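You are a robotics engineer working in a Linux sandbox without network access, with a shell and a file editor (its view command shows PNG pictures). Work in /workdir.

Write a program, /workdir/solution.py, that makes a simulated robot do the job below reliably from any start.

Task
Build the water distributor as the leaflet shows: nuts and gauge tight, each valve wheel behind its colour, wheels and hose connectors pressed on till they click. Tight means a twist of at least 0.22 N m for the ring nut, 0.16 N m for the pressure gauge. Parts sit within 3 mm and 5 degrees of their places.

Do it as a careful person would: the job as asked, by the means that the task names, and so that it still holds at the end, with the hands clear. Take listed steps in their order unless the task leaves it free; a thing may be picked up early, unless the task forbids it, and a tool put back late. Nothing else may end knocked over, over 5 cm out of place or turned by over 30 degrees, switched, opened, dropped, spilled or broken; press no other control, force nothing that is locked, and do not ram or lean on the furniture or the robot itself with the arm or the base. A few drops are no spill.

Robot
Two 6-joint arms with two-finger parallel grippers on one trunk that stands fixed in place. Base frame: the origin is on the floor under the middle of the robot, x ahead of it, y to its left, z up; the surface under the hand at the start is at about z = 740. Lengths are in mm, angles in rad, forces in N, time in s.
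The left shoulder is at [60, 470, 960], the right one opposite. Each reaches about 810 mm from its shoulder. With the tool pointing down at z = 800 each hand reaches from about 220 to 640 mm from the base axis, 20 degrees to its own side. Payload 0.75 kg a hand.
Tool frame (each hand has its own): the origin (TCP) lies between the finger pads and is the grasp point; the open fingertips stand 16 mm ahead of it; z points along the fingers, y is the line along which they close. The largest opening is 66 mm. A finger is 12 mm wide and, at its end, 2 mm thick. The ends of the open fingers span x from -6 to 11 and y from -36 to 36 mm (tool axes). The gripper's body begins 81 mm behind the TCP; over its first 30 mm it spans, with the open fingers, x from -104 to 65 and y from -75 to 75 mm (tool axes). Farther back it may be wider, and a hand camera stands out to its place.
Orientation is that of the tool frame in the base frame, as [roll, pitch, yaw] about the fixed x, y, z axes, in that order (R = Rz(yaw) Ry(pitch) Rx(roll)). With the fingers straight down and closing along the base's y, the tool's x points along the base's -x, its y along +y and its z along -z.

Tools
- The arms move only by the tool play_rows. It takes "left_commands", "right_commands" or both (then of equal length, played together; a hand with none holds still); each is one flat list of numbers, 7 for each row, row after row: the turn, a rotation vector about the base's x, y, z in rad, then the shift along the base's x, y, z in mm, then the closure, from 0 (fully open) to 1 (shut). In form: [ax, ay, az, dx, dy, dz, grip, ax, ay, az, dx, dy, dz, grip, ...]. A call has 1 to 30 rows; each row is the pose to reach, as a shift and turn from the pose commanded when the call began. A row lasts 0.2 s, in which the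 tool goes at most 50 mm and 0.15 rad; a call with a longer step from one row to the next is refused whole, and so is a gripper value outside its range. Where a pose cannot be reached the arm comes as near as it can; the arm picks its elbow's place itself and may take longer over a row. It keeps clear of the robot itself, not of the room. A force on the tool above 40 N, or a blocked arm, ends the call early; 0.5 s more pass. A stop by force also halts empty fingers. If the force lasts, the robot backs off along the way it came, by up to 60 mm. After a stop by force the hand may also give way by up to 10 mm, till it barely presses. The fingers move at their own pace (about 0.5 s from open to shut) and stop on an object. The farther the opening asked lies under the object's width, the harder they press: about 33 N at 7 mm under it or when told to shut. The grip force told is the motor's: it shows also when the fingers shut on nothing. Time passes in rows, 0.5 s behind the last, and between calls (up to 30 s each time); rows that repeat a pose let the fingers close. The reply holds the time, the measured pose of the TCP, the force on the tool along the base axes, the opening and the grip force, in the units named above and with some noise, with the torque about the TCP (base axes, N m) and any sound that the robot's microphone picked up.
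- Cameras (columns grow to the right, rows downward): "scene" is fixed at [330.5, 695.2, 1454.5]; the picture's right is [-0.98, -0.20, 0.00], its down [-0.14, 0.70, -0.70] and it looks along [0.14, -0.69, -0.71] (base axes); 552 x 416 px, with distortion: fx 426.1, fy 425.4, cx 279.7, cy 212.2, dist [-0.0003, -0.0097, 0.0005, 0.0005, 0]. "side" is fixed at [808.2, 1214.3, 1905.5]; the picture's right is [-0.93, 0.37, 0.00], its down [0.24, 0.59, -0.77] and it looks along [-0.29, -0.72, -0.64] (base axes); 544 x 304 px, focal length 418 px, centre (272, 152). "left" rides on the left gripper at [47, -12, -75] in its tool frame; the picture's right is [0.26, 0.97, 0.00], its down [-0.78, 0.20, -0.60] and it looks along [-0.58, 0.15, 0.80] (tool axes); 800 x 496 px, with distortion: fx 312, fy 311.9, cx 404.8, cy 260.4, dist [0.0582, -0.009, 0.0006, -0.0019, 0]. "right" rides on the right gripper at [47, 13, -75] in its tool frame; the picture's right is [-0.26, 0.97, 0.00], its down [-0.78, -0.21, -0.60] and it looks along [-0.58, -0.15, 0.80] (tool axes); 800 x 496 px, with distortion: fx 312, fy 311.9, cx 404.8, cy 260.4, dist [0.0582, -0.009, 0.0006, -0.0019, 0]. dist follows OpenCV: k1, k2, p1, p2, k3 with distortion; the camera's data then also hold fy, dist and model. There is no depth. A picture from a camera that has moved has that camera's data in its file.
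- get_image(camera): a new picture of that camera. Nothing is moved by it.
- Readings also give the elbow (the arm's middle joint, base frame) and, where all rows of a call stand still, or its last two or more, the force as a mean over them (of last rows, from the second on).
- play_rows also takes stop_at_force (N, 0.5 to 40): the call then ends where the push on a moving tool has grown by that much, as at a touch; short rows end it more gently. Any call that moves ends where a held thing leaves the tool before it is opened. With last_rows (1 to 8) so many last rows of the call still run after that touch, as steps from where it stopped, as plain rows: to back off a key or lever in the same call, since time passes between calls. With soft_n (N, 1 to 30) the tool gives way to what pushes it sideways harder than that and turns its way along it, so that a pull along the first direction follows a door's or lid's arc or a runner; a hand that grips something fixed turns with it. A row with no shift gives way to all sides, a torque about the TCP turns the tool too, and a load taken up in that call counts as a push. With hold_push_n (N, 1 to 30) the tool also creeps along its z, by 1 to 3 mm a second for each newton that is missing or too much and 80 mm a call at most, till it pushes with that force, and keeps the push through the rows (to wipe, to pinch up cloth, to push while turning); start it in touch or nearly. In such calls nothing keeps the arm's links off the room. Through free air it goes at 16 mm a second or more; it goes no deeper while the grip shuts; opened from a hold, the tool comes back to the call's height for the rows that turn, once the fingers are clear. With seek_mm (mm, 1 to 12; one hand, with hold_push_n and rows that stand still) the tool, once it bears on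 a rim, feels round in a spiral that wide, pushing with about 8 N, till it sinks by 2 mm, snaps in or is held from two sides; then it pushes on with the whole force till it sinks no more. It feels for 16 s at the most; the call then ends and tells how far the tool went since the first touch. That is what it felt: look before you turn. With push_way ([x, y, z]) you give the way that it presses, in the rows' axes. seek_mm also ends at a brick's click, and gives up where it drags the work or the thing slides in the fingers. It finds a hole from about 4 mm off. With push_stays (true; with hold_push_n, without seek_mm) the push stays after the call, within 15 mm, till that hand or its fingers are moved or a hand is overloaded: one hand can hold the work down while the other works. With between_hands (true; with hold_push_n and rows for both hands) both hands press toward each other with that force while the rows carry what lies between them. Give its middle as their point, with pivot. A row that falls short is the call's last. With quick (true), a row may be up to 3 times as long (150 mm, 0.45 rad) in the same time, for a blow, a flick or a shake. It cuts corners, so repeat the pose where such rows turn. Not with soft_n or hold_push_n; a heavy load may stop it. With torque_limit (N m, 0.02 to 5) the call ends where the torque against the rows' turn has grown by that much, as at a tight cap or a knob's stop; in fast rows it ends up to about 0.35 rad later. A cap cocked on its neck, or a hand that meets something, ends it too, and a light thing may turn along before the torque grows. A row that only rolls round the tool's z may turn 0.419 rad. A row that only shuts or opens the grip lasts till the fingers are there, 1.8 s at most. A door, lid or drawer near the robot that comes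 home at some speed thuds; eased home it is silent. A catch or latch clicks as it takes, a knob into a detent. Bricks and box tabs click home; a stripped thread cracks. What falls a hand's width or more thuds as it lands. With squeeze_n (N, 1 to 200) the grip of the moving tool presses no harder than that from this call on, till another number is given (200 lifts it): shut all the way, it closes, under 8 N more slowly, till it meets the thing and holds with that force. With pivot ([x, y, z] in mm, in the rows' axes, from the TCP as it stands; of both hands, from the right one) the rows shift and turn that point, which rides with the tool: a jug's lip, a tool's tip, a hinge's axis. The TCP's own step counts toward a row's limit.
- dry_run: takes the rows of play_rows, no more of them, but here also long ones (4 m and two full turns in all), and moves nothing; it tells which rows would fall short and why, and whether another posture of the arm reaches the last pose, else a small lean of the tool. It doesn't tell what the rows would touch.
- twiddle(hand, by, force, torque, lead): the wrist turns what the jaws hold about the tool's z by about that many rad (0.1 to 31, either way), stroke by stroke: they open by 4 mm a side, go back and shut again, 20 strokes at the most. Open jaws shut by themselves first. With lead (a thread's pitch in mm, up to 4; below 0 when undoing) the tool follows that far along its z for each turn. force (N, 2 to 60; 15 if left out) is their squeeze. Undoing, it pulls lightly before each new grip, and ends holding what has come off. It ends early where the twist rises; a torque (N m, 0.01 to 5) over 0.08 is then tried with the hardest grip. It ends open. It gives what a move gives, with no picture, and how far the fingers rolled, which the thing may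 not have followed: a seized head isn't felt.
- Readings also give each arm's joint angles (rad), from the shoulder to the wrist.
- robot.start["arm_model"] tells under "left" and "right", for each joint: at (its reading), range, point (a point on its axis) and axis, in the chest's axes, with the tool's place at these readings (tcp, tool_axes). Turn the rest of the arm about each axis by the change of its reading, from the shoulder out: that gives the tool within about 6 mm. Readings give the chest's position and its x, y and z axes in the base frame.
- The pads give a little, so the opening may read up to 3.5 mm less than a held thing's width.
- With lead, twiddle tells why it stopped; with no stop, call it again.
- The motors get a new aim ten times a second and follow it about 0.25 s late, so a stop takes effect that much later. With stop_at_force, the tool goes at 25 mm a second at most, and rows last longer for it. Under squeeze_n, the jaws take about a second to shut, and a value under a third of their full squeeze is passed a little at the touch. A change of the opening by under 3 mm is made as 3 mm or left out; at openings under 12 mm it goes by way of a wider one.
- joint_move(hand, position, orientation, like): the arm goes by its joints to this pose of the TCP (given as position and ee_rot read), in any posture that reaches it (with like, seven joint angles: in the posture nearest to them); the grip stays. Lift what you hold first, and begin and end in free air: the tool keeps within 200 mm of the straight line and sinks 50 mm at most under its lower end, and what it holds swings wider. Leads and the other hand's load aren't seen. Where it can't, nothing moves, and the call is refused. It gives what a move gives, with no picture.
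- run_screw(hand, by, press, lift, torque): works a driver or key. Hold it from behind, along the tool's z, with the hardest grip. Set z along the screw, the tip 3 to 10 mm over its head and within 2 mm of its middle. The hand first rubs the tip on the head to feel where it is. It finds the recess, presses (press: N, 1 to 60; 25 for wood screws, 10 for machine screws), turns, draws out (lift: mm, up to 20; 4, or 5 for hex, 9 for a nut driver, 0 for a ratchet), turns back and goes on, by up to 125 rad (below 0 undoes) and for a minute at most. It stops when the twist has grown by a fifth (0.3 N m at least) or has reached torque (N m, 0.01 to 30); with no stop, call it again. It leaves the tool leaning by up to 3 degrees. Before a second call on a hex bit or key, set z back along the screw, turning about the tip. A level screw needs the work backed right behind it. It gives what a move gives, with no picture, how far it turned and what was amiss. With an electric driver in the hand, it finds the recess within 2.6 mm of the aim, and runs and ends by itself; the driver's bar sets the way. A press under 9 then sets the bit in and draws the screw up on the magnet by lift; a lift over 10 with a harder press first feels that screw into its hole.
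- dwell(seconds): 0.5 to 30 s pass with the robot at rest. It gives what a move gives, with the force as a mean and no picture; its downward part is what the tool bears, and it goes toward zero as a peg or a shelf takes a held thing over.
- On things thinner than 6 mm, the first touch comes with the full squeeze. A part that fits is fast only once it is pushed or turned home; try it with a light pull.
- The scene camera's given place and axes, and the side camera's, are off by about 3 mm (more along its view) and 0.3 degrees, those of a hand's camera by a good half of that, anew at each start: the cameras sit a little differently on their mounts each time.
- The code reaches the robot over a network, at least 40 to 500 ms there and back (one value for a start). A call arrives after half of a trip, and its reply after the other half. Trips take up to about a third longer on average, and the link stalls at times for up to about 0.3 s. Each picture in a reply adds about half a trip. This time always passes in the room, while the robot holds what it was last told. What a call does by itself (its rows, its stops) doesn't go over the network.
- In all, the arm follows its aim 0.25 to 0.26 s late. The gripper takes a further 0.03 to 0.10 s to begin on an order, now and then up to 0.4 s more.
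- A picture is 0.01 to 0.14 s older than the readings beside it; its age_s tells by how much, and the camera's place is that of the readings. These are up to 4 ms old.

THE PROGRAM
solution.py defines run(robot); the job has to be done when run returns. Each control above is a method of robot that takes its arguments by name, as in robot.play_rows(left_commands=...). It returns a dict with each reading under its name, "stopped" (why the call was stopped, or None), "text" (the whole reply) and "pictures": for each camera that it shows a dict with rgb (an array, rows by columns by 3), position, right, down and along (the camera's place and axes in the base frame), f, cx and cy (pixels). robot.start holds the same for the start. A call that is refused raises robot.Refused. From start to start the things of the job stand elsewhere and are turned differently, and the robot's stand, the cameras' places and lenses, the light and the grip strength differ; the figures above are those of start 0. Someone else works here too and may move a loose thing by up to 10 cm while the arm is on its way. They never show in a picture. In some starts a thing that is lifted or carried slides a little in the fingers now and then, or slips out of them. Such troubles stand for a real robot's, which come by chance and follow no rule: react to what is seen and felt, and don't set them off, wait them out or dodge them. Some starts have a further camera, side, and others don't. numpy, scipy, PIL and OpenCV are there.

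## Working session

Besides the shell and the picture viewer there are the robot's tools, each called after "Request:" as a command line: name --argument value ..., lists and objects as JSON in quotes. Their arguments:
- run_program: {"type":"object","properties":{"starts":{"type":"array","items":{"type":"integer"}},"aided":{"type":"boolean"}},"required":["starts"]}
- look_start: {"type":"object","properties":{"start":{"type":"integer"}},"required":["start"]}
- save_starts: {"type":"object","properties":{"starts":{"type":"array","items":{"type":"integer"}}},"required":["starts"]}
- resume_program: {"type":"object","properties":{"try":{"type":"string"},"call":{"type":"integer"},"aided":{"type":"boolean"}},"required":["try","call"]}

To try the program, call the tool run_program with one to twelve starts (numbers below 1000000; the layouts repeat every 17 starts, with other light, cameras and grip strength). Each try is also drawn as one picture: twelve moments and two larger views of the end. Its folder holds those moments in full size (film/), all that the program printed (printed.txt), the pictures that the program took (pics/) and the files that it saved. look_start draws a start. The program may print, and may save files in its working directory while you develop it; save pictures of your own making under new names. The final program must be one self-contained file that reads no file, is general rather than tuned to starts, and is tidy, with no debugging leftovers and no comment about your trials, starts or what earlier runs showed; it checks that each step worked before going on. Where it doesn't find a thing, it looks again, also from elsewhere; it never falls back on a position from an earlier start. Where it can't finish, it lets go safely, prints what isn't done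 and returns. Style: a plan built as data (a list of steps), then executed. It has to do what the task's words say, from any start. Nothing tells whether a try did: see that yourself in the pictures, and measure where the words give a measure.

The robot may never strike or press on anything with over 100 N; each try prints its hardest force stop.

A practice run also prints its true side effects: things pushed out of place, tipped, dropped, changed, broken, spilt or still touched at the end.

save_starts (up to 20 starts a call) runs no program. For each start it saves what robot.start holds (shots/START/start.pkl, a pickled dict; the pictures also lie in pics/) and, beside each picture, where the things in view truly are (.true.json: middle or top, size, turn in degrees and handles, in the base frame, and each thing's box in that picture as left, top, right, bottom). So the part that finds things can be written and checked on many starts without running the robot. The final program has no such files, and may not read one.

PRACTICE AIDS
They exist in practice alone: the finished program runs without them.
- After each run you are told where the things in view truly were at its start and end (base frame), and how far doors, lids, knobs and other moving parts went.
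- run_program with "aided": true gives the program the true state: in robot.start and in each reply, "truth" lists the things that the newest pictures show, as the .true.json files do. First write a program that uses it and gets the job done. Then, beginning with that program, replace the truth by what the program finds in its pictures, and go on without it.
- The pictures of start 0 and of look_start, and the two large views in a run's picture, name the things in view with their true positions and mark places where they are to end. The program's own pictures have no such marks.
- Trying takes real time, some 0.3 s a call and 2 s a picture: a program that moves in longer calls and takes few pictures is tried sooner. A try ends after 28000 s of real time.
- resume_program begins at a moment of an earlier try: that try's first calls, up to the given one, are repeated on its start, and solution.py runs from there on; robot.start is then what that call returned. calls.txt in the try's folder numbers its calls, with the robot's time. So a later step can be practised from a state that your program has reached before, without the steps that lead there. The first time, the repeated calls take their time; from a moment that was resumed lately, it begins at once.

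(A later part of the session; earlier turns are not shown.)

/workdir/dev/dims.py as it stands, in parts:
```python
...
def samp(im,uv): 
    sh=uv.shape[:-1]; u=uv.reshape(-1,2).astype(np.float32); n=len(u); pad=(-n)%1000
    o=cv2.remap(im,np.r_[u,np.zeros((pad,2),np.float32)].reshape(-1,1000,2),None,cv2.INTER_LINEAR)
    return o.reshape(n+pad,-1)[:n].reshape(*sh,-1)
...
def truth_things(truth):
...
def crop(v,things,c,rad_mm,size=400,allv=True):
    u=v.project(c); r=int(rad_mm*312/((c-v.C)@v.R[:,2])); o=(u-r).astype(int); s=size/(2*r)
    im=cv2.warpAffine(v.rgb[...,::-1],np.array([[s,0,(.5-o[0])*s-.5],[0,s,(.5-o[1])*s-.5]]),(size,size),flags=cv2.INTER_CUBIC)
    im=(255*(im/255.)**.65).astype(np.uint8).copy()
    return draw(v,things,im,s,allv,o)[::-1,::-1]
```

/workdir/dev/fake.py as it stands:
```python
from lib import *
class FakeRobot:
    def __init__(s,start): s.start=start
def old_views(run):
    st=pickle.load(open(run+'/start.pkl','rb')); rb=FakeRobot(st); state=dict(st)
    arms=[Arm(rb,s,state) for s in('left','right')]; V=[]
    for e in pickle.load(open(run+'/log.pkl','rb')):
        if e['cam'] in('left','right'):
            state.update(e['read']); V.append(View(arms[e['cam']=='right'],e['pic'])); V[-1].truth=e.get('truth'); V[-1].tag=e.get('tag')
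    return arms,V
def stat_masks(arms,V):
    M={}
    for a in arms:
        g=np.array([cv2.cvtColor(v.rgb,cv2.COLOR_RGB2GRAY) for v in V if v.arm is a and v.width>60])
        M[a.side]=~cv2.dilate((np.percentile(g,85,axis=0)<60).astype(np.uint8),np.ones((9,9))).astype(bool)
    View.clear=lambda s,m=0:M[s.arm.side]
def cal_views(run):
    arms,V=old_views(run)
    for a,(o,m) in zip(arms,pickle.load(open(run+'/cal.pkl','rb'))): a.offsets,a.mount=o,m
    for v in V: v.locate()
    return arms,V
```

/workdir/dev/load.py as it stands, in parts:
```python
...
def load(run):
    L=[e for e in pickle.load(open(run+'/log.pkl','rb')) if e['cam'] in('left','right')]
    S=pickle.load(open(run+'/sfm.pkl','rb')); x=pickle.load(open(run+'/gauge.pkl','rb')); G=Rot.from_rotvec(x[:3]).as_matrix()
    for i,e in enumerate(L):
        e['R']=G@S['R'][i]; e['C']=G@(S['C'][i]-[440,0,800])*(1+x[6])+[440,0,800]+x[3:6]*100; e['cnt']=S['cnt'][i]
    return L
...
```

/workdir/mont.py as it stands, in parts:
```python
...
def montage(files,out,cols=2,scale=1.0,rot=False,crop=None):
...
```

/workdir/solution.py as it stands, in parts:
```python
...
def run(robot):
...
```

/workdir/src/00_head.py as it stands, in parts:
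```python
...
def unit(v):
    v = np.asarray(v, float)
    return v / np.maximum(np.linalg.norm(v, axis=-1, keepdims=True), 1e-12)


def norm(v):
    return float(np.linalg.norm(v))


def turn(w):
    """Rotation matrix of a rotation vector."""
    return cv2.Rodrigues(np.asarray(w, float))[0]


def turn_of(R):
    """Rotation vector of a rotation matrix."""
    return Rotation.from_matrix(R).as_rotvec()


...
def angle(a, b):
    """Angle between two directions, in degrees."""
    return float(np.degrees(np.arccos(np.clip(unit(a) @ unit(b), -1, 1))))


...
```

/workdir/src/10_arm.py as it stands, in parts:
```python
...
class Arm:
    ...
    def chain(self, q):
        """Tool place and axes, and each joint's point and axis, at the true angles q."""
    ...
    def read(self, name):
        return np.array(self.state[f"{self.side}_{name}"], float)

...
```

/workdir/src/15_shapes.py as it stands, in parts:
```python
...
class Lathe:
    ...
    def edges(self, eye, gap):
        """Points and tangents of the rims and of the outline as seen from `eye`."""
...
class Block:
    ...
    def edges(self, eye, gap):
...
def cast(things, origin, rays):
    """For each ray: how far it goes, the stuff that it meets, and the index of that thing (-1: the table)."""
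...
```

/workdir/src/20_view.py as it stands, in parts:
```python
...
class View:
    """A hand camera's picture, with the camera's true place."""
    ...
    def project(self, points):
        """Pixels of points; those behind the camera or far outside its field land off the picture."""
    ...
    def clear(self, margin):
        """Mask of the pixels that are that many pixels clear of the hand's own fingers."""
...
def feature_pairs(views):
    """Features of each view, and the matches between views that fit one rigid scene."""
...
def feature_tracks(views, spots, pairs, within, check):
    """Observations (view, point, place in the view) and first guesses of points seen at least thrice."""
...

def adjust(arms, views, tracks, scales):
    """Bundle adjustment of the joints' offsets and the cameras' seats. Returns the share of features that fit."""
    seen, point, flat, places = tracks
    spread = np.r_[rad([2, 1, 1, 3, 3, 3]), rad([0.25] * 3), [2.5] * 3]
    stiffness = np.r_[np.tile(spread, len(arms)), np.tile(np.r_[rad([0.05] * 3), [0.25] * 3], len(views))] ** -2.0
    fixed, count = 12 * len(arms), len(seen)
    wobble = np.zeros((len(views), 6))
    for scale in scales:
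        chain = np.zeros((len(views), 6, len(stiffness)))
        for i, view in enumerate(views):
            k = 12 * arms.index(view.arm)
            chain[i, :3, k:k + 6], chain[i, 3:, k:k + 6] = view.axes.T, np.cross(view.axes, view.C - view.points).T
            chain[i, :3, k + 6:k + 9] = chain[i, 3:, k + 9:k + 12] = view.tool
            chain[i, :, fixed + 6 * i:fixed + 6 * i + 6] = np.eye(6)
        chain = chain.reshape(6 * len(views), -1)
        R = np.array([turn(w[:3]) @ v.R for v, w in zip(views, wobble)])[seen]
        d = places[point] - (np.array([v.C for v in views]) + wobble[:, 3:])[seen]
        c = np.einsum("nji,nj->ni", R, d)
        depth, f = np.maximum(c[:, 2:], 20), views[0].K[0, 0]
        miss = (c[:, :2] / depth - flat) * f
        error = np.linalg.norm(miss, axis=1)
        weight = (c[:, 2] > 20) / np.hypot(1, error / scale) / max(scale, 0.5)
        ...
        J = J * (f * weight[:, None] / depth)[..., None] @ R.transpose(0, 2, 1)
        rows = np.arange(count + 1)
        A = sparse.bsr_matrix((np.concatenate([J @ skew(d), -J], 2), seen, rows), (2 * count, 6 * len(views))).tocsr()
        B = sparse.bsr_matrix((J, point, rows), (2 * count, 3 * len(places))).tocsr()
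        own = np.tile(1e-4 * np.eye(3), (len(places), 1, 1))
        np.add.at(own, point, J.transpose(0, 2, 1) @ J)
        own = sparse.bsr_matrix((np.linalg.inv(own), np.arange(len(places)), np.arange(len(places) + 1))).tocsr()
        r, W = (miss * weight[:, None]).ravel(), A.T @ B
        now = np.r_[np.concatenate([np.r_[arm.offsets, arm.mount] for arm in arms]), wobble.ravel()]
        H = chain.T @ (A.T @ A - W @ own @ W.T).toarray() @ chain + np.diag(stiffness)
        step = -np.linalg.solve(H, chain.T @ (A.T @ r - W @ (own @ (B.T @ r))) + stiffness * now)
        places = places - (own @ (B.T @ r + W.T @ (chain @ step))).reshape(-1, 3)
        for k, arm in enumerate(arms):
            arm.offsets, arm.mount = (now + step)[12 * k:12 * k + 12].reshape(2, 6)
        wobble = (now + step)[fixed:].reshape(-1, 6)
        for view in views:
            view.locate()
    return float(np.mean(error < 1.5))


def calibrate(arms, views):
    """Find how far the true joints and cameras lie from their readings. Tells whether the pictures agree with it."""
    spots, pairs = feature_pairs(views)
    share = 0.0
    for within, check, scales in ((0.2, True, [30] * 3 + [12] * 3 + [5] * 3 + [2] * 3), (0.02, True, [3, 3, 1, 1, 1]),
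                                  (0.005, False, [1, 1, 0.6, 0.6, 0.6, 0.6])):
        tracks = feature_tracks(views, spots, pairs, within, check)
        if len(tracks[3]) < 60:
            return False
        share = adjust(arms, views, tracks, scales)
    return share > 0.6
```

View /workdir/start0/pics/000_scene.png

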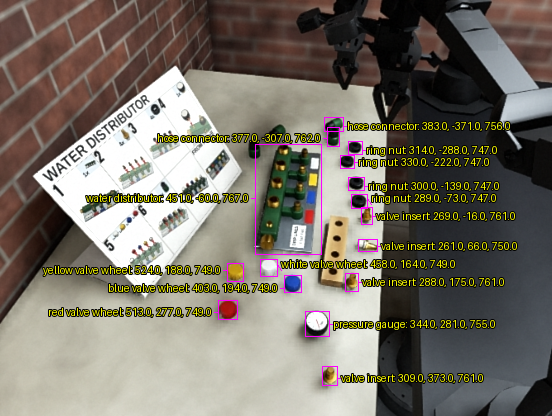

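```bash
cd /workdir && cat mont.py && ls runs runs/004_start5 runs/008_start5 tmp | head -120 && cat solution.py && python -c "
import json
for t in json.load(open('shots/5/pics/000_scene.true.json')): print(t)
" | head -40
```

```text
import sys,cv2,numpy as np,os
def montage(files,out,cols=2,scale=1.0,rot=False,crop=None):
    ims=[]
    for f in files:
        im=cv2.imread(f) if isinstance(f,str) else f
        if crop: im=im[crop[1]:crop[3],crop[0]:crop[2]]
        if rot: im=im[::-1,::-1].copy()
        if scale!=1: im=cv2.resize(im,None,fx=scale,fy=scale,interpolation=cv2.INTER_CUBIC if scale>1 else cv2.INTER_AREA)
        im=np.ascontiguousarray(im)
        if isinstance(f,str): cv2.putText(im,os.path.basename(f)[:-4],(3,14),0,.5,(0,255,255),1)
        ims.append(im)
    h=max(i.shape[0] for i in ims); w=max(i.shape[1] for i in ims)
    rows=(len(ims)+cols-1)//cols
    o=np.zeros((rows*h,cols*w,3),np.uint8)
    for k,i in enumerate(ims): o[k//cols*h:k//cols*h+i.shape[0],k%cols*w:k%cols*w+i.shape[1]]=i
    cv2.imwrite(out,o)
if __name__=='__main__':
    import argparse
    a=argparse.ArgumentParser(); a.add_argument('f',nargs='+'); a.add_argument('-o',default='/workdir/tmp/a.png'); a.add_argument('-c',type=int,default=2); a.add_argument('-s',type=float,default=1); a.add_argument('-r',action='store_true'); a.add_argument('-k',type=int,nargs=4)
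    a=a.parse_args(); montage(a.f,a.o,a.c,a.s,a.r,a.k)
runs:
002_start0
003_start0
004_start14
004_start5
005_start5
006_start5
007_start1
007_start5
008_start5

runs/004_start5:
cal.pkl
calls.txt
film
film.png
gauge.pkl
log.pkl
pics
printed.txt
sfm.pkl
solution.py
start.pkl

runs/008_start5:
cal.pkl
calls.txt
film
film.png
g0.pkl
g135.pkl
g45.pkl
g90.pkl
log.pkl
out.txt
pics
printed.txt
solution.py
start.pkl

tmp:
a.png
b.png
sc0.png
sc1.png
sc2.png
import sys; sys.path.insert(0,'/workdir/dev')
from lib import *
def run(robot):
    G=Rig(robot,'/workdir/runs/004_start5/cal.pkl'); L,R=G.arms
    for A,sg in((L,1),(R,-1)):
        A.move([450,sg*500,860],tool(0,-10))
        for w in (66,50,36,24,12,0):
            A.fingers(w); G.pic(A,'f%d'%w)
        A.fingers(66)
    R.move([420,-130,900],tool(0)); L.move([400,250,920],tool(-60,30)); L.move([400,110,860],tool(-90,65))
    for yaw in (0,45,90,135):
        R.move([420,-130,900],tool(yaw)); G.pic(L,'g%d'%yaw); pickle.dump(R.pose(),open('g%d.pkl'%yaw,'wb'))
    R.move([400,-350,900],tool(0)); L.move([400,250,920],tool(-60,30))
    def side(A,c,yaw,tag,lean=42,h=32):
        T=tool(yaw,lean); p=np.array([c[0],c[1],740+h])-T[:,2]*0-unit(T[:,2]*[1,1,0])*15
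        A.move(p+[0,0,90],T); A.move(p,T); G.show(A,tag); G.pic(A,tag); A.move(p+[0,0,90],T)
    side(L,[429,484],0,'insert',h=35); side(L,[500,386],-15,'wheel',h=35); side(L,[298,315],-100,'gauge',35,45)
    L.move([350,400,920],tool(0))
    side(R,[361,-295],30,'conn',35,40); side(R,[305,-141],90,'nut',38,35)
    G.save()
time_s
things
```

```bash
cd /workdir && python -c "
import json
for t in json.load(open('shots/5/pics/000_scene.true.json'))['things']: print(t)
" | head -40; ls runs/004_start5/pics | head -100 | tr '\n' ' '; python mont.py -r -c 2 -s 1 runs/004_start5/pics/00[2468]_*.png
```

```text
{'name': 'water distributor', 'centre': [444.0, 48.0, 767.0], 'size': [357.0, 124.0, 54.0], 'yaw': -91.0, 'tilt': 0, 'foot_top_z': [740.0, 794.0], 'box': [209, 182, 361, 324]}
{'name': 'valve insert', 'centre': [429.0, 484.0, 761.0], 'size': [24.0, 24.0, 42.0], 'yaw': 47.0, 'tilt': 0, 'foot_top_z': [740.0, 782.0], 'box': [398, 117, 407, 132]}
{'name': 'valve insert', 'centre': [567.0, 24.0, 761.0], 'size': [24.0, 24.0, 42.0], 'yaw': 123.0, 'tilt': 0, 'foot_top_z': [740.0, 782.0], 'box': [319, 283, 331, 296]}
{'name': 'valve insert', 'centre': [265.0, 235.0, 761.0], 'size': [24.0, 24.0, 42.0], 'yaw': 138.0, 'tilt': 0, 'foot_top_z': [740.0, 782.0], 'box': [283, 140, 293, 154]}
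{'name': 'valve insert', 'centre': [427.0, 263.0, 761.0], 'size': [24.0, 24.0, 42.0], 'yaw': 41.0, 'tilt': 0, 'foot_top_z': [740.0, 782.0], 'box': [341, 172, 351, 186]}
{'name': 'ring nut', 'centre': [313.0, 19.0, 747.0], 'size': [36.0, 36.0, 15.0], 'yaw': 46.0, 'tilt': 0, 'foot_top_z': [740.0, 755.0], 'box': [229, 211, 246, 227]}
{'name': 'ring nut', 'centre': [296.0, -45.0, 747.0], 'size': [36.0, 36.0, 15.0], 'yaw': -83.0, 'tilt': 0, 'foot_top_z': [740.0, 755.0], 'box': [204, 225, 221, 241]}
{'name': 'ring nut', 'centre': [399.0, -173.0, 747.0], 'size': [36.0, 36.0, 15.0], 'yaw': -109.0, 'tilt': 0, 'foot_top_z': [740.0, 755.0], 'box': [191, 295, 209, 314]}
{'name': 'ring nut', 'centre': [305.0, -141.0, 747.0], 'size': [36.0, 36.0, 15.0], 'yaw': -57.0, 'tilt': 0, 'foot_top_z': [740.0, 755.0], 'box': [173, 255, 191, 273]}
{'name': 'pressure gauge', 'centre': [298.0, 315.0, 755.0], 'size': [42.0, 42.0, 30.0], 'yaw': -59.0, 'tilt': 0, 'foot_top_z': [740.0, 770.0], 'box': [310, 126, 329, 144]}
{'name': 'red valve wheel', 'centre': [500.0, 386.0, 749.0], 'size': [34.0, 34.0, 18.0], 'yaw': -59.0, 'tilt': 0, 'foot_top_z': [740.0, 757.0], 'box': [394, 160, 410, 175]}
{'name': 'blue valve wheel', 'centre': [373.0, 304.0, 749.0], 'size': [34.0, 34.0, 18.0], 'yaw': 6.0, 'tilt': 0, 'foot_top_z': [740.0, 757.0], 'box': [332, 151, 347, 165]}
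{'name': 'yellow valve wheel', 'centre': [519.0, 287.0, 749.0], 'size': [34.0, 34.0, 18.0], 'yaw': -117.0, 'tilt': 0, 'foot_top_z': [740.0, 757.0], 'box': [375, 191, 391, 206]}
{'name': 'white valve wheel', 'centre': [309.0, 389.0, 749.0], 'size': [34.0, 34.0, 18.0], 'yaw': -74.0, 'tilt': 0, 'foot_top_z': [740.0, 757.0], 'box': [334, 117, 348, 131]}
{'name': 'hose connector', 'centre': [550.0, -69.0, 762.0], 'size': [32.0, 32.0, 45.0], 'yaw': -85.0, 'tilt': 0, 'foot_top_z': [740.0, 785.0], 'box': [281, 306, 296, 326]}
{'name': 'hose connector', 'centre': [361.0, -295.0, 762.0], 'size': [32.0, 32.0, 45.0], 'yaw': -74.0, 'tilt': 0, 'foot_top_z': [740.0, 785.0], 'box': [130, 324, 151, 344]}
000_left.json 000_left.png 000_right.json 000_right.png 000_scene.json 000_scene.png 000_side.json 000_side.png 004_left.json 004_left.png 006_left.json 006_left.png 009_left.json 009_left.png 011_left.json 011_left.png 014_left.json 014_left.png 016_left.json 016_left.png 017_scene.json 017_scene.png 019_left.json 019_left.png 022_left.json 022_left.png 024_left.json 024_left.png 027_left.json 027_left.png 029_left.json 029_left.png 032_left.json 032_left.png 033_scene.json 033_scene.png 036_left.json 036_left.png 038_left.json 038_left.png 041_left.json 041_left.png 043_left.json 043_left.png 046_left.json 046_left.png 049_left.json 049_left.png 050_scene.json 050_scene.png 052_left.json 052_left.png 055_left.json 055_left.png 057_left.json 057_left.png 060_left.json 060_left.png 062_left.json 062_left.png 065_left.json 065_left.png 066_scene.json 066_scene.png 068_left.json 068_left.png 071_left.json 071_left.png 073_left.json 073_left.png 076_left.json 076_left.png 078_left.json 078_left.png 081_left.json 081_left.png 082_scene.json 082_scene.png 084_left.json 084_left.png 086_left.json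 086_left.png 089_left.json 089_left.png 091_left.json 091_left.png 094_left.json 094_left.png 096_left.json 096_left.png 097_scene.json 097_scene.png 101_right.json 101_right.png 103_right.json 103_right.png 105_right.json 105_right.png 108_right.json 108_right.png 
```

View /workdir/tmp/a.png

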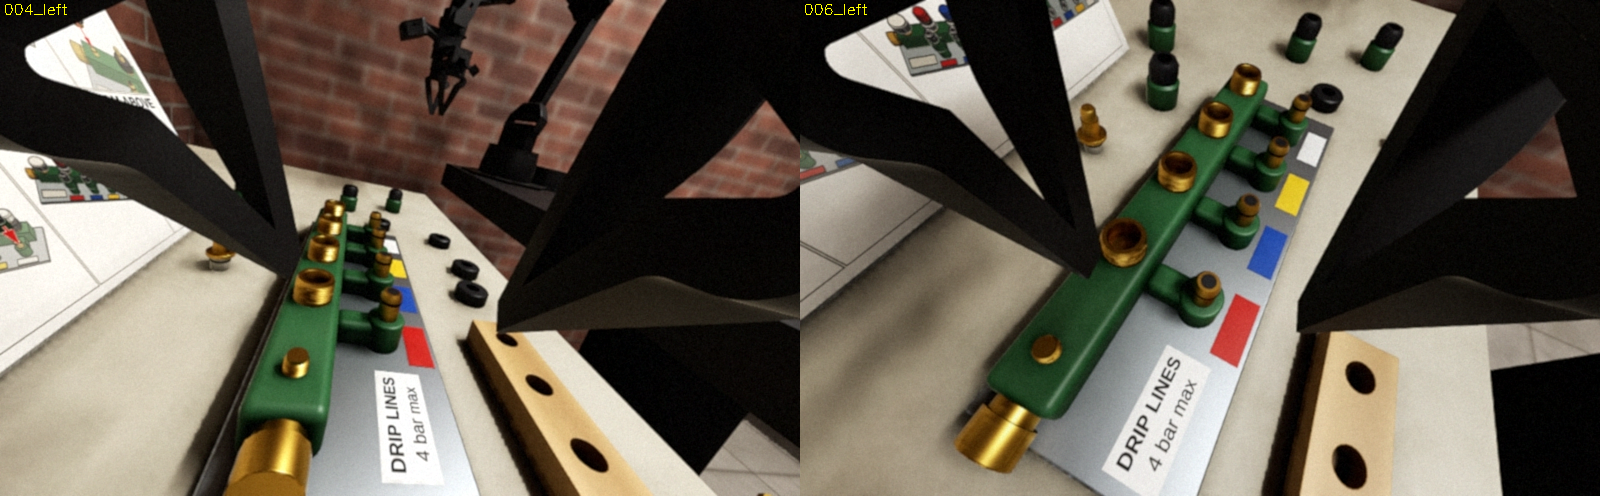

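Request:
save_starts --starts '[17,18,19,20,21,22,23,24]'

```text
shots/17: start.pkl, pics/000_scene.true.json, pics/000_right.true.json, pics/000_left.true.json, pics/000_side.true.json
shots/18: start.pkl, pics/000_scene.true.json, pics/000_right.true.json, pics/000_left.true.json, pics/000_side.true.json
shots/19: start.pkl, pics/000_scene.true.json, pics/000_right.true.json, pics/000_left.true.json, pics/000_side.true.json
shots/20: start.pkl, pics/000_scene.true.json, pics/000_right.true.json, pics/000_left.true.json, pics/000_side.true.json
shots/21: start.pkl, pics/000_scene.true.json, pics/000_right.true.json, pics/000_left.true.json, pics/000_side.true.json
shots/22: start.pkl, pics/000_scene.true.json, pics/000_right.true.json, pics/000_left.true.json, pics/000_side.true.json
shots/23: start.pkl, pics/000_scene.true.json, pics/000_right.true.json, pics/000_left.true.json, pics/000_side.true.json
shots/24: start.pkl, pics/000_scene.true.json, pics/000_right.true.json, pics/000_left.true.json, pics/000_side.true.json
```

```bash
cd /workdir && python mont.py -c 5 -s 0.6 $(for i in $(seq 0 24); do echo shots/$i/pics/000_scene.png; done)
```

```text
(no output)
```

View /workdir/tmp/a.png

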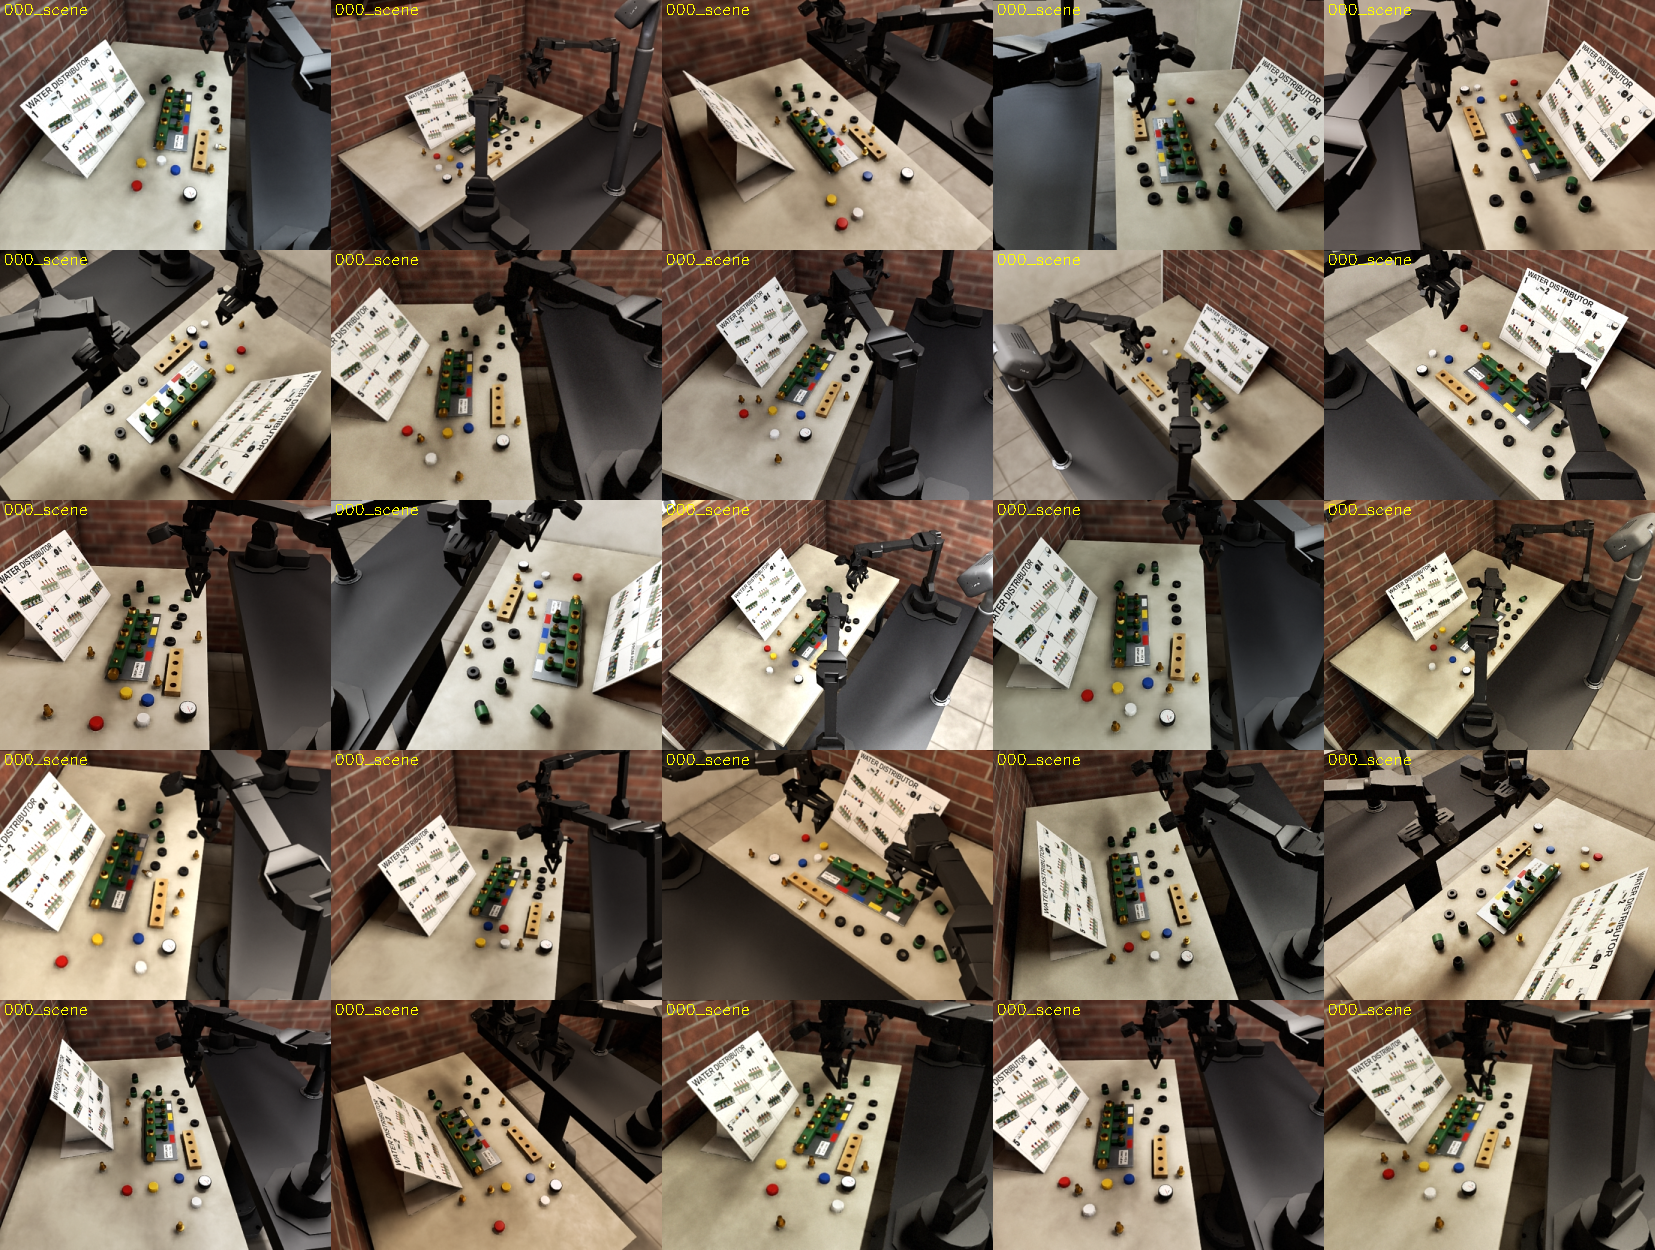

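```bash
cd /workdir && cat > dev/edge0.py <<'EOF'
from dims import *
def profiles(v,th,things,reach,gap=2.0,allv=False):
    eye=(v.C-th.p)@th.R; E=[s.edges(eye,gap) for s in th.solids]
    sid=np.concatenate([np.full(len(e[0]),i) for i,e in enumerate(E)])
    Pl=np.vstack([e[0] for e in E]); Tl=np.vstack([e[1] for e in E]); P=Pl@th.R.T+th.p; T=Tl@th.R.T
    u=v.project(P); h,w=v.rgb.shape[:2]
    if not hasattr(v,'free'): v.free=v.clear(8); v.free[:8]=v.free[-8:]=0; v.free[:,:8]=v.free[:,-8:]=0; v.f32=cv2.GaussianBlur(v.rgb.astype(np.float32),(0,0),.7)
    k=(u[:,0]>0)&(u[:,0]<w-1)&(u[:,1]>0)&(u[:,1]<h-1); k[k]=v.free[u[k,1].astype(int),u[k,0].astype(int)]
    d=np.linalg.norm(P-v.C,axis=1); k&=d<330
    if k.sum()<5: return None
    P,T,d,sid,Pl,Tl=P[k],T[k],d[k],sid[k],Pl[k],Tl[k]
    m=unit(np.cross(T,P-v.C))
    far,st,ix=cast(things,v.C,unit(np.r_[P+m*.12,P-m*.12]-v.C)); far=far.reshape(2,-1); st=st.reshape(2,-1)
    ok=(far.min(0)>d-3.5)&((st[0]!=st[1])|allv)
    if ok.sum()<5: return None
    P,m,d,sid,Pl,Tl,st=P[ok],m[ok],d[ok],sid[ok],Pl[ok],Tl[ok],st[:,ok]
    s=np.arange(-reach,reach+.01,.2)
    pr=samp(v.f32,v.project(P[:,None]+m[:,None]*s[:,None]))
    g=np.linalg.norm(np.gradient(pr,axis=1),axis=2)/.2*(d/312)[:,None]
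    return dict(P=P,m=m,d=d,sid=sid,Pl=Pl,Tl=Tl,st=st.T,g=g)
def collect(V,th,things,reach,**k):
    D=[p for p in (profiles(v,th,things,reach,**k) for v in V) if p]
    if not D: return None
    D={k:np.concatenate([d[k] for d in D]) for k in D[0]}; D['s']=np.arange(-reach,reach+.01,.2); return D
def soft(D,now,sig):
    L=np.minimum(D['g'],60)**3; L=L/(L.max(1,keepdims=True)+8**3)
    w=L*np.exp(-.5*((D['s']-now[:,None])/sig)**2); W=w.sum(1)+1e-9
    return (w*D['s']).sum(1)/W, W/(W+.5)/np.maximum(D['d'],100)**2*1e4
def fit0(V,th,things,prior,reaches=(6,3)):
    for reach in reaches:
        D=collect(V,th,things,reach)
        if D is None: return None
        J=np.c_[D['m'],np.cross(D['P']-th.p,D['m'])]; x=np.zeros(6)
        for sig in np.geomspace(reach/2,.6,14):
            t,w=soft(D,J@x,sig)
            x=np.linalg.solve((J.T*w)@J+np.diag(np.array(prior,float)**-2),(J.T*w)@t)
        th.p=th.p+x[:3]; th.R=turn(x[3:])@th.R
    return D
EOF
cat > tmp/t1.py <<'EOF'
import sys; sys.path.insert(0,'/workdir/dev')
from edge0 import *
for run in('runs/004_start5','runs/004_start14'):
    arms,V=cal_views(run)
    n=int(run.split('start')[1])
    import json
    tr=json.load(open(f'shots/{n}/pics/000_scene.true.json'))['things']
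    for a in arms:
        T=truth_things(tr); print(run,a.side)
        Va=[v for v in V if v.arm is a]
        for th in T:
            p0=th.p.copy(); R0=th.R.copy()
            D=fit0(Va,th,T,[9,9,3,.01,.01,.03] if th.kind=='distributor' else [9,9,3,1e-4,1e-4,1e-4])
            if D is not None: print('  ',th.kind,p0,th.p-p0,np.degrees(turn_of(th.R@R0.T)),len(D['P']))
EOF
time python tmp/t1.py
```

```text
runs/004_start5 left
   distributor [444.  48. 740.] [-0.12  0.54  0.91] [-0.04 -0.02  0.33] 24405
   insert [567.  24. 740.] [0.25 2.57 1.39] [ 0. -0.  0.] 1790
   insert [265. 235. 740.] [-4.43  0.86  0.75] [ 0.  0. -0.] 128
   insert [427. 263. 740.] [-2.65  1.32  1.58] [ 0. -0. -0.] 770
   nut [313.  19. 740.] [-0.7  -0.4   0.69] [ 0. -0.  0.] 1359
   nut [296. -45. 740.] [ 0.07 -0.95  0.37] [ 0. -0.  0.] 931
   nut [ 399. -173.  740.] [2.36 0.31 0.58] [ 0.  0. -0.] 136
   nut [ 305. -141.  740.] [ 0.87 -0.6   0.67] [ 0. -0.  0.] 154
   gauge [298. 315. 740.] [-4.25  2.62  0.18] [-0.  0. -0.] 62
   red wheel [500. 386. 740.] [-3.2   3.24  1.35] [-0.  0.  0.] 161
   blue wheel [373. 304. 740.] [-3.45  1.28  1.03] [-0.  0.  0.] 347
   yellow wheel [519. 287. 740.] [-2.42  2.09  1.27] [-0.  0. -0.] 308
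   white wheel [309. 389. 740.] [-4.59  1.81 -0.01] [-0.  0. -0.] 67
   connector [550. -69. 740.] [0.69 2.79 1.71] [-0. -0.  0.] 845
runs/004_start5 right
   distributor [444.  48. 740.] [0.2  0.97 0.55] [ 0.22 -0.26  0.17] 24099
   insert [567.  24. 740.] [0.33 2.84 1.58] [-0. -0. -0.] 2206
   insert [265. 235. 740.] [-2.7   3.45  0.35] [ 0. -0.  0.] 38
   insert [427. 263. 740.] [-1.45  3.2   0.51] [-0. -0. -0.] 111
   nut [313.  19. 740.] [-0.68  1.    0.64] [-0. -0. -0.] 1107
   nut [296. -45. 740.] [0.47 0.4  0.84] [-0. -0.  0.] 592
   nut [ 399. -173.  740.] [1.74 1.7  1.36] [ 0. -0. -0.] 791
   nut [ 305. -141.  740.] [0.79 0.56 1.12] [-0. -0.  0.] 381
   connector [550. -69. 740.] [0.08 3.15 2.19] [-0. -0.  0.] 2180
   connector [ 361. -295.  740.] [2.74 2.66 2.21] [-0.  0. -0.] 146
runs/004_start14 left
   distributor [445. -40. 740.] [0.48 2.7  1.72] [-0.23 -0.11  0.97] 23243
   insert [588. 139. 740.] [-1.82  5.22  1.84] [-0. -0. -0.] 1030
   insert [277.  63. 740.] [-1.08  2.85  2.5 ] [-0. -0.  0.] 448
   insert [267.   0. 740.] [-0.78  2.55  2.68] [-0.  0. -0.] 883
   nut [284. -77. 740.] [0.07 2.39 2.15] [ 0. -0. -0.] 609
   nut [ 334. -155.  740.] [0.9  2.24 1.83] [ 0. -0. -0.] 396
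   gauge [317. 227. 740.] [-2.71  3.94  0.56] [-0. -0. -0.] 274
   red wheel [552. 198. 740.] [-1.79  4.97  1.29] [-0.  0.  0.] 458
   blue wheel [422. 203. 740.] [-2.05  3.98  1.33] [-0.  0.  0.] 522
   yellow wheel [593.  77. 740.] [-0.88  5.76  1.72] [ 0.  0. -0.] 1118
   white wheel [478. 291. 740.] [-2.79  4.72  1.14] [-0.  0. -0.] 286
   connector [ 394. -260.  740.] [2.67 2.44 1.94] [-0. -0.  0.] 109
runs/004_start14 right
   distributor [445. -40. 740.] [0.54 2.52 1.3 ] [ 0.09 -0.26  1.05] 25300
   insert [277.  63. 740.] [-1.64  3.46  1.43] [-0. -0. -0.] 259
   insert [267.   0. 740.] [-0.83  2.4   2.27] [-0. -0. -0.] 750
   nut [284. -77. 740.] [0.16 2.3  1.82] [-0. -0. -0.] 864
   nut [ 334. -155.  740.] [1.35 2.93 2.12] [ 0. -0.  0.] 1296
   nut [ 328. -224.  740.] [1.25 2.07 1.84] [ 0. -0. -0.] 622
   nut [ 329. -279.  740.] [2.65 1.79 1.64] [ 0.  0. -0.] 243
   blue wheel [422. 203. 740.] [-2.13  3.56  1.68] [-0.  0. -0.] 44
   yellow wheel [593.  77. 740.] [0.15 6.26 0.97] [-0.  0.  0.] 104
   connector [ 394. -260.  740.] [2.31 3.87 3.13] [-0. -0.  0.] 982
real	0m11.927s
user	0m10.867s
sys	0m0.853s
```

```bash
cd /workdir && cat dev/fitkin.py dev/kin.py | head -150; cat runs/004_start5/solution.py
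```

```text
import pickle,sys,numpy as np
sys.path.insert(0,'dev'); from kin import *
from scipy.optimize import least_squares
np.set_printoptions(precision=2,suppress=True,linewidth=200)
for run in sys.argv[1:]:
    L=[e for e in pickle.load(open(run+'/log.pkl','rb')) if e['cam'] in('left','right')]
    S=pickle.load(open(run+'/sfm.pkl','rb')); st=pickle.load(open(run+'/start.pkl','rb'))
    K={h:Kin(st['arm_model'][h]) for h in('left','right')}
    D=[];prev=None
    for i,e in enumerate(L):
        h=e['cam']; q=np.array(e['read'][h+'_joint angles'])[IDX]; p,R,P,A=K[h].fk(q,True)
        pr=np.array(e['read'][h+'_position']); Rr=Rot.from_euler('xyz',e['read'][h+'_ee_rot']).as_matrix()
        if i%36==0: print('fk check',p-pr,np.degrees(Rot.from_matrix(R@Rr.T).as_rotvec()),'mount',Rr.T@(S['C0'][i]-pr)); prev=q
        coms=[(P[2]+P[1])/2,(P[2]+P[4])/2,P[4]+R[:,2]*80+R[:,0]*-10]; ms=[.8,.8,.8]; first=[1,2,5]
        tau=np.array([sum(m*np.cross(c-P[j],[0,0,-9.81e-3])@A[j] for c,m,f in zip(coms,ms,first) if j<=f) for j in range(6)])
        D.append(dict(h=h,P=P,A=A,tau=tau,dirn=np.sign(q-prev),R=Rr,q=q)); prev=q
    def resid(x,use):
        out=[]
        G=Rot.from_rotvec(x[:3]).as_matrix()
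        for i,d in enumerate(D):
            y=x[7:].reshape(2,-1)[int(d['h']=='right')]
            dq=y[:6]+use[0]*y[12:18]*d['tau']+use[1]*y[18:24]*d['dirn']+use[2]*y[24:30]*np.tanh(d['tau']/.03)
            C=S['C0'][i]+d['R']@y[9:12]*100; R=Rot.from_rotvec(d['R']@y[6:9]).as_matrix()@S['R0'][i]
            for j in range(5,-1,-1):
                r=rotm(d['A'][j],dq[j]); C=d['P'][j]+r@(C-d['P'][j]); R=r@R
            Ct=G@(S['C'][i]-[440,0,800])*(1+x[6])+[440,0,800]+x[3:6]*100
            out.append(np.r_[Ct-C,np.degrees(Rot.from_matrix(G@S['R'][i]@R.T).as_rotvec())*4])
        pri=np.tile([.05]*6+[.004]*3+[.02]*3+[.02]*6+[.02]*12,2)
        return np.r_[np.ravel(out),x[7:]/pri*.5]
    for use in [(0,0,0),(1,0,0),(1,1,0),(1,1,1)]:
        r=least_squares(resid,np.zeros(67),args=(use,),loss='soft_l1',max_nfev=15); o=r.fun[:6*len(D)].reshape(-1,6)
        print(use,'rms mm',o[:,:3].std(0),'deg',o[:,3:].std(0)/4,'G',np.degrees(r.x[:3]),r.x[3:7]*100)
        if use in[(0,0,0),(1,1,1)]:
          for y in r.x[7:].reshape(2,-1): print('   off',np.degrees(y[:6]),'mount',np.degrees(y[6:9]),y[9:12]*100,'\n      comp',np.degrees(y[12:18]),'dir',np.degrees(y[18:24]),'gsign',np.degrees(y[24:30]))
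    pickle.dump(r.x,open(run+'/gauge.pkl','wb'))
import numpy as np
from scipy.spatial.transform import Rotation as Rot
def rotm(ax,a):
    x,y,z=ax; c,s=np.cos(a),np.sin(a); C=1-c
    return np.array([[c+x*x*C,x*y*C-z*s,x*z*C+y*s],[y*x*C+z*s,c+y*y*C,y*z*C-x*s],[z*x*C-y*s,z*y*C+x*s,c+z*z*C]])
IDX=[0,1,3,4,5,6]
class Kin:
    def __init__(s,m,chest=(0,0,960)):
        s.q0=np.array(m['at'])[IDX]; s.rng=np.array(m['range'])[IDX]
        s.pt=np.array(m['point'])[IDX]+chest; s.ax=np.array(m['axis'])[IDX]; s.ax/=np.linalg.norm(s.ax,axis=1)[:,None]
        s.tcp=np.array(m['tcp'])+chest; s.R=Rot.from_matrix(np.array(m['tool_axes']).T).as_matrix()
        s.sh=s.pt[1]
    def fk(s,q,full=False):
        R=np.eye(3); t=np.zeros(3); P=[];A=[]
        for i in range(6):
            P.append(R@s.pt[i]+t); A.append(R@s.ax[i])
            r=rotm(s.ax[i],q[i]-s.q0[i]); t=t+R@(s.pt[i]-r@s.pt[i]); R=R@r
        p=R@s.tcp+t
        if full: return p,R@s.R,np.array(P),np.array(A)
        return p,R@s.R
    def jac(s,q):
        p,R,P,A=s.fk(q,True); return np.vstack([np.cross(A,p-P).T,A.T])
    def ik(s,p,R,q):
        q=np.array(q,float)
        for i in range(60):
            p1,R1=s.fk(q); e=np.r_[(p-p1)/300,Rot.from_matrix(R@R1.T).as_rotvec()]
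            if np.linalg.norm(e)<1e-5: return q
            J=s.jac(q); J[:3]/=300
            d=np.linalg.solve(J.T@J+1e-4*np.eye(6),J.T@e); q+=d*min(1,.4/np.abs(d).max())
        return None
    def reach(s,p,R): return np.linalg.norm(np.array(p)-199.7*R[:,2]-s.sh)
import sys; sys.path.insert(0,'/workdir/dev')
from base import *
from kin import *
def run(robot):
    D=Dev(robot); rng=np.random.default_rng(1)
    c=np.array(D.truth[0]['centre']); print(D.truth[0])
    for h,o,sg in (('left','right',1),('right','left',-1)):
        K=Kin(robot.start['arm_model'][h])
        D.goto(o,[300,-sg*400,950],DOWN)
        n=0
        while n<36:
            tgt=c+[rng.uniform(-60,40),rng.uniform(-100,100)+sg*40,0]
            yaw=-sg*45+rng.uniform(-90,90); tilt=rng.uniform(-35,35); roll=rng.uniform(-8,8)
            R=Rz(yaw)@Ry(-tilt)@Rx(roll)@DOWN
            dist=rng.uniform(130,260)
            ray=np.array([-0.25,0,1.]); ray/=np.linalg.norm(ray)
            p=tgt-R@(ray*dist)-R@np.array([47,0,-75])
            if K.reach(p,R)>585 or p[2]<835 or p[0]>c[0]+40: continue
            q=K.ik(p,R,K.q0)
            if q is None or abs(q[5])>2.6 or abs(q[3])>1.2 or q[4]<0.4: continue
            D.goto(h,p,R,hold=2); D.pic(h); n+=1
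            if n%6==0: D.pic('scene')
    D.save(); pickle.dump(robot.start,open('start.pkl','wb'))
```

```bash
cd /workdir && cat > tmp/t2.py <<'EOF'
import sys; sys.path.insert(0,'/workdir/dev')
from edge0 import *
import json,inspect,lib
src=open('src/20_view.py').read()
a=src[src.index('def adjust'):src.index('def calibrate')]
a=a.replace('[2.5] * 3]','[2.5] * 3, EXTRA]').replace('12 *','20 *').replace('20 * k + 12].reshape(2, 6)','20 * k + 12].reshape(2, 6); arm.ex=(now+step)[20*k+12:20*k+20]').replace('np.r_[arm.offsets, arm.mount]','np.r_[arm.offsets, arm.mount, arm.ex]')
a=a.replace("            chain[i, :, fixed","""            chain[i,3:,k+12:k+15]=np.eye(3); chain[i,:3,k+15:k+17]=np.eye(3)[:,:2]; chain[i,3:,k+15:k+17]=np.cross(np.eye(3)[:2],view.C-view.points[0]).T
            chain[i,3:,k+17]=unit(view.points[2]-view.points[1]); chain[i,3:,k+18]=unit(view.points[3]-view.points[2]); 
            chain[i, :, fixed""").replace("    return float(np.mean","    print('rms',np.sqrt(np.mean(np.minimum(error,1.5)**2)),'wob',np.degrees(wobble[:,:3].std()),wobble[:,3:].std(0),'sd',np.sqrt(np.diag(np.linalg.inv(H)))[12:20])\n    return float(np.mean")
exec(a)
def locate(self):
    arm=self.arm; ex=getattr(arm,'ex',np.zeros(8))
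    p,T,P,A=arm.chain(self.q+arm.offsets)
    p=p+unit(P[2]-P[1])*ex[5]+unit(P[3]-P[2])*ex[6]
    B=turn([ex[3],ex[4],0]); f=lambda x:(x-arm.shoulder)@B.T+arm.shoulder+ex[:3]
    self.p,self.tool,self.points,self.axes=f(p),B@T,f(P),A@B.T
    self.C = self.p + self.tool @ (self.seat[0] + arm.mount[3:]); self.R = self.tool @ turn(arm.mount[:3]) @ self.seat[1]
View.locate=locate
for run in('runs/004_start5','runs/004_start14'):
    arms,V=cal_views(run)
    spots,pairs=feature_pairs(V); tracks=feature_tracks(V,spots,pairs,.005,False)
    n=int(run.split('start')[1])
    tr=json.load(open(f'shots/{n}/pics/000_scene.true.json'))['things']
    for name,EXTRA in (('none',[1e-3]*3+[1e-6]*2+[1e-3]*3),('base',[4]*3+[1e-6]*2+[1e-3]*3),('all',[4]*3+[.01]*2+[2]*3)):
        for a in arms: a.ex=np.zeros(8)
        for v in V: v.locate()
        tracks=feature_tracks(V,spots,pairs,.008,False)
        print(run,name); adjust(arms,V,tracks,[1,1,1,.6,.6,.6,.6,.6])
        for a in arms: print('  ',np.degrees(a.offsets),np.degrees(a.mount[:3]),a.mount[3:],a.ex[:3],np.degrees(a.ex[3:5]),a.ex[5:7])
        T=truth_things(tr); E=[]
        for th in T[1:]:
            p0=th.p.copy()
            if fit0(V,th,T,[9,9,3,1e-4,1e-4,1e-4]) is not None: E.append(np.r_[p0[:2],th.p-p0])
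        E=np.array(E); print('   err mean',E[:,2:].mean(0),'sd',E[:,2:].std(0))
EOF
time python tmp/t2.py
```

```text
runs/004_start5 none
rms 0.7547573249406857 wob 0.019431771868373488 [0.12 0.11 0.11] sd [0. 0. 0. 0. 0. 0. 0. 0.]
   [-1.71 -0.13 -0.25  3.45  1.99 -1.17] [-0.14  0.04  0.01] [ 0.46 -0.06  1.67] [0. 0. 0.] [-0.  0.] [-0. -0.]
   [ 1.06 -0.16  0.05 -1.87 -0.84 -1.25] [ 0.13 -0.28 -0.01] [-0.56 -0.6   0.47] [-0. -0. -0.] [ 0. -0.] [-0. -0.]
   err mean [-1.18  1.7   1.35] sd [2.25 1.04 0.69]
runs/004_start5 base
rms 0.754067297994534 wob 0.01672797938572945 [0.1  0.09 0.11] sd [2.26 2.05 1.63 0.   0.   0.   0.   0.  ]
   [-1.53 -0.01 -0.31  3.44  1.96 -1.1 ] [-0.17  0.04  0.01] [ 0.49 -0.19  1.79] [0.16 1.14 1.17] [-0. -0.] [ 0. -0.]
   [ 1.09 -0.15 -0.02 -1.83 -0.81 -1.16] [ 0.16 -0.29 -0.  ] [-0.64 -0.43  0.18] [-0.77 -0.9  -0.51] [0. 0.] [0. 0.]
   err mean [-1.98  1.56  1.48] sd [1.92 0.93 0.59]
runs/004_start5 all
rms 0.7478960798177122 wob 0.0154141749022904 [0.09 0.09 0.09] sd [2.47 2.33 2.82 0.   0.   0.79 0.76 2.  ]
   [-1.5   0.21 -0.33  3.44  1.94 -1.07] [-0.17  0.09  0.01] [ 0.31 -0.2   1.41] [0.22 0.63 0.73] [-0.17 -0.14] [-0.27 -0.82]
   [ 1.1  -0.02 -0.07 -1.85 -0.79 -1.17] [ 0.16 -0.28 -0.01] [-0.73 -0.45 -0.  ] [-0.94 -0.56  0.11] [0.08 0.02] [-0.17 -0.36]
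   err mean [-2.66  1.38  1.87] sd [1.94 0.88 0.67]
runs/004_start14 none
rms 0.7484283337141789 wob 0.018717813654261124 [0.14 0.11 0.1 ] sd [0. 0. 0. 0. 0. 0. 0. 0.]
   [ 0.27  0.39 -0.86 -2.3   2.41  0.21] [ 0.04 -0.2  -0.  ] [ 2.16  0.07 -1.51] [ 0. -0. -0.] [ 0. -0.] [0. 0.]
   [ 0.72  0.16 -0.76 -0.4  -0.15  3.11] [0.05 0.11 0.02] [ 2.53  0.84 -3.48] [-0.  0.  0.] [0. 0.] [0. 0.]
   err mean [-0.45  3.51  1.92] sd [1.8  1.27 0.64]
runs/004_start14 base
rms 0.7490669388063685 wob 0.016743999688229236 [0.1  0.11 0.09] sd [2.36 2.07 1.65 0.   0.   0.   0.   0.  ]
   [ 0.15  0.18 -0.76 -2.3   2.44  0.1 ] [ 0.08 -0.2  -0.01] [ 2.11  0.2  -1.54] [-0.33 -1.15 -1.11] [ 0. -0.] [-0. -0.]
   [ 0.59  0.21 -0.71 -0.45 -0.2   3.  ] [0.04 0.1  0.02] [ 2.65  0.65 -3.13] [-0.48  1.19  1.65] [-0.  0.] [0. 0.]
   err mean [-0.04  3.37  2.5 ] sd [1.78 1.16 0.96]
runs/004_start14 all
rms 0.7377229336804344 wob 0.013891574374414881 [0.1  0.09 0.09] sd [2.55 2.4  2.92 0.   0.   0.78 0.76 2.  ]
   [ 0.15  0.25 -0.74 -2.26  2.42  0.11] [ 0.09 -0.16 -0.01] [ 2.01  0.18 -1.57] [-0.12 -0.97 -0.02] [ 0.13 -0.21] [-0.14  0.08]
   [ 0.59 -0.14 -0.67 -0.46 -0.18  2.99] [0.04 0.03 0.02] [ 2.88  0.66 -2.64] [-0.44  0.94  0.51] [-0.06  0.15] [0.44 0.31]
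   err mean [0.54 4.03 2.78] sd [1.76 1.33 0.56]
real	0m38.488s
user	0m55.183s
sys	0m1.304s
```

```bash
cd /workdir && cat > tmp/t3.py <<'EOF'
import sys; sys.path.insert(0,'/workdir/dev')
from edge0 import *
import json
run='runs/004_start14'
arms,V=cal_views(run); n=int(run.split('start')[1])
tr=json.load(open(f'shots/{n}/pics/000_scene.true.json'))['things']
T=truth_things(tr); th=T[0]
fit0(V,th,T,[9,9,3,.01,.01,.03]); print(th.p,np.degrees(turn_of(th.R)))
ims=[]
for c,r in ((STUD+[-15,0,-12],36),(SOCKETS[1]-[0,0,10],26),(NIPPLES[1]-[0,0,22],36)):
    c=th.at(c); cand=[]
    for v in V:
        u=v.project(c)
        if 60<u[0]<740 and 60<u[1]<440 and v.clear(25)[int(u[1]),int(u[0])]: cand.append((np.linalg.norm(v.C-c),angle(v.C-c,Z),v))
    cand.sort(key=lambda x:x[0]); cand=cand[:10]; cand.sort(key=lambda x:x[1])
    for d,a,v in [cand[i] for i in (0,4,7,9)]: ims.append(crop(v,[th],c,r,450))
montage(ims,'tmp/a.png',4)
EOF
time python tmp/t3.py
```

```text
[445.56 -37.43 741.28] [  0.16  -0.16 -91.99]
real	0m6.875s
user	0m6.514s
sys	0m0.536s
```

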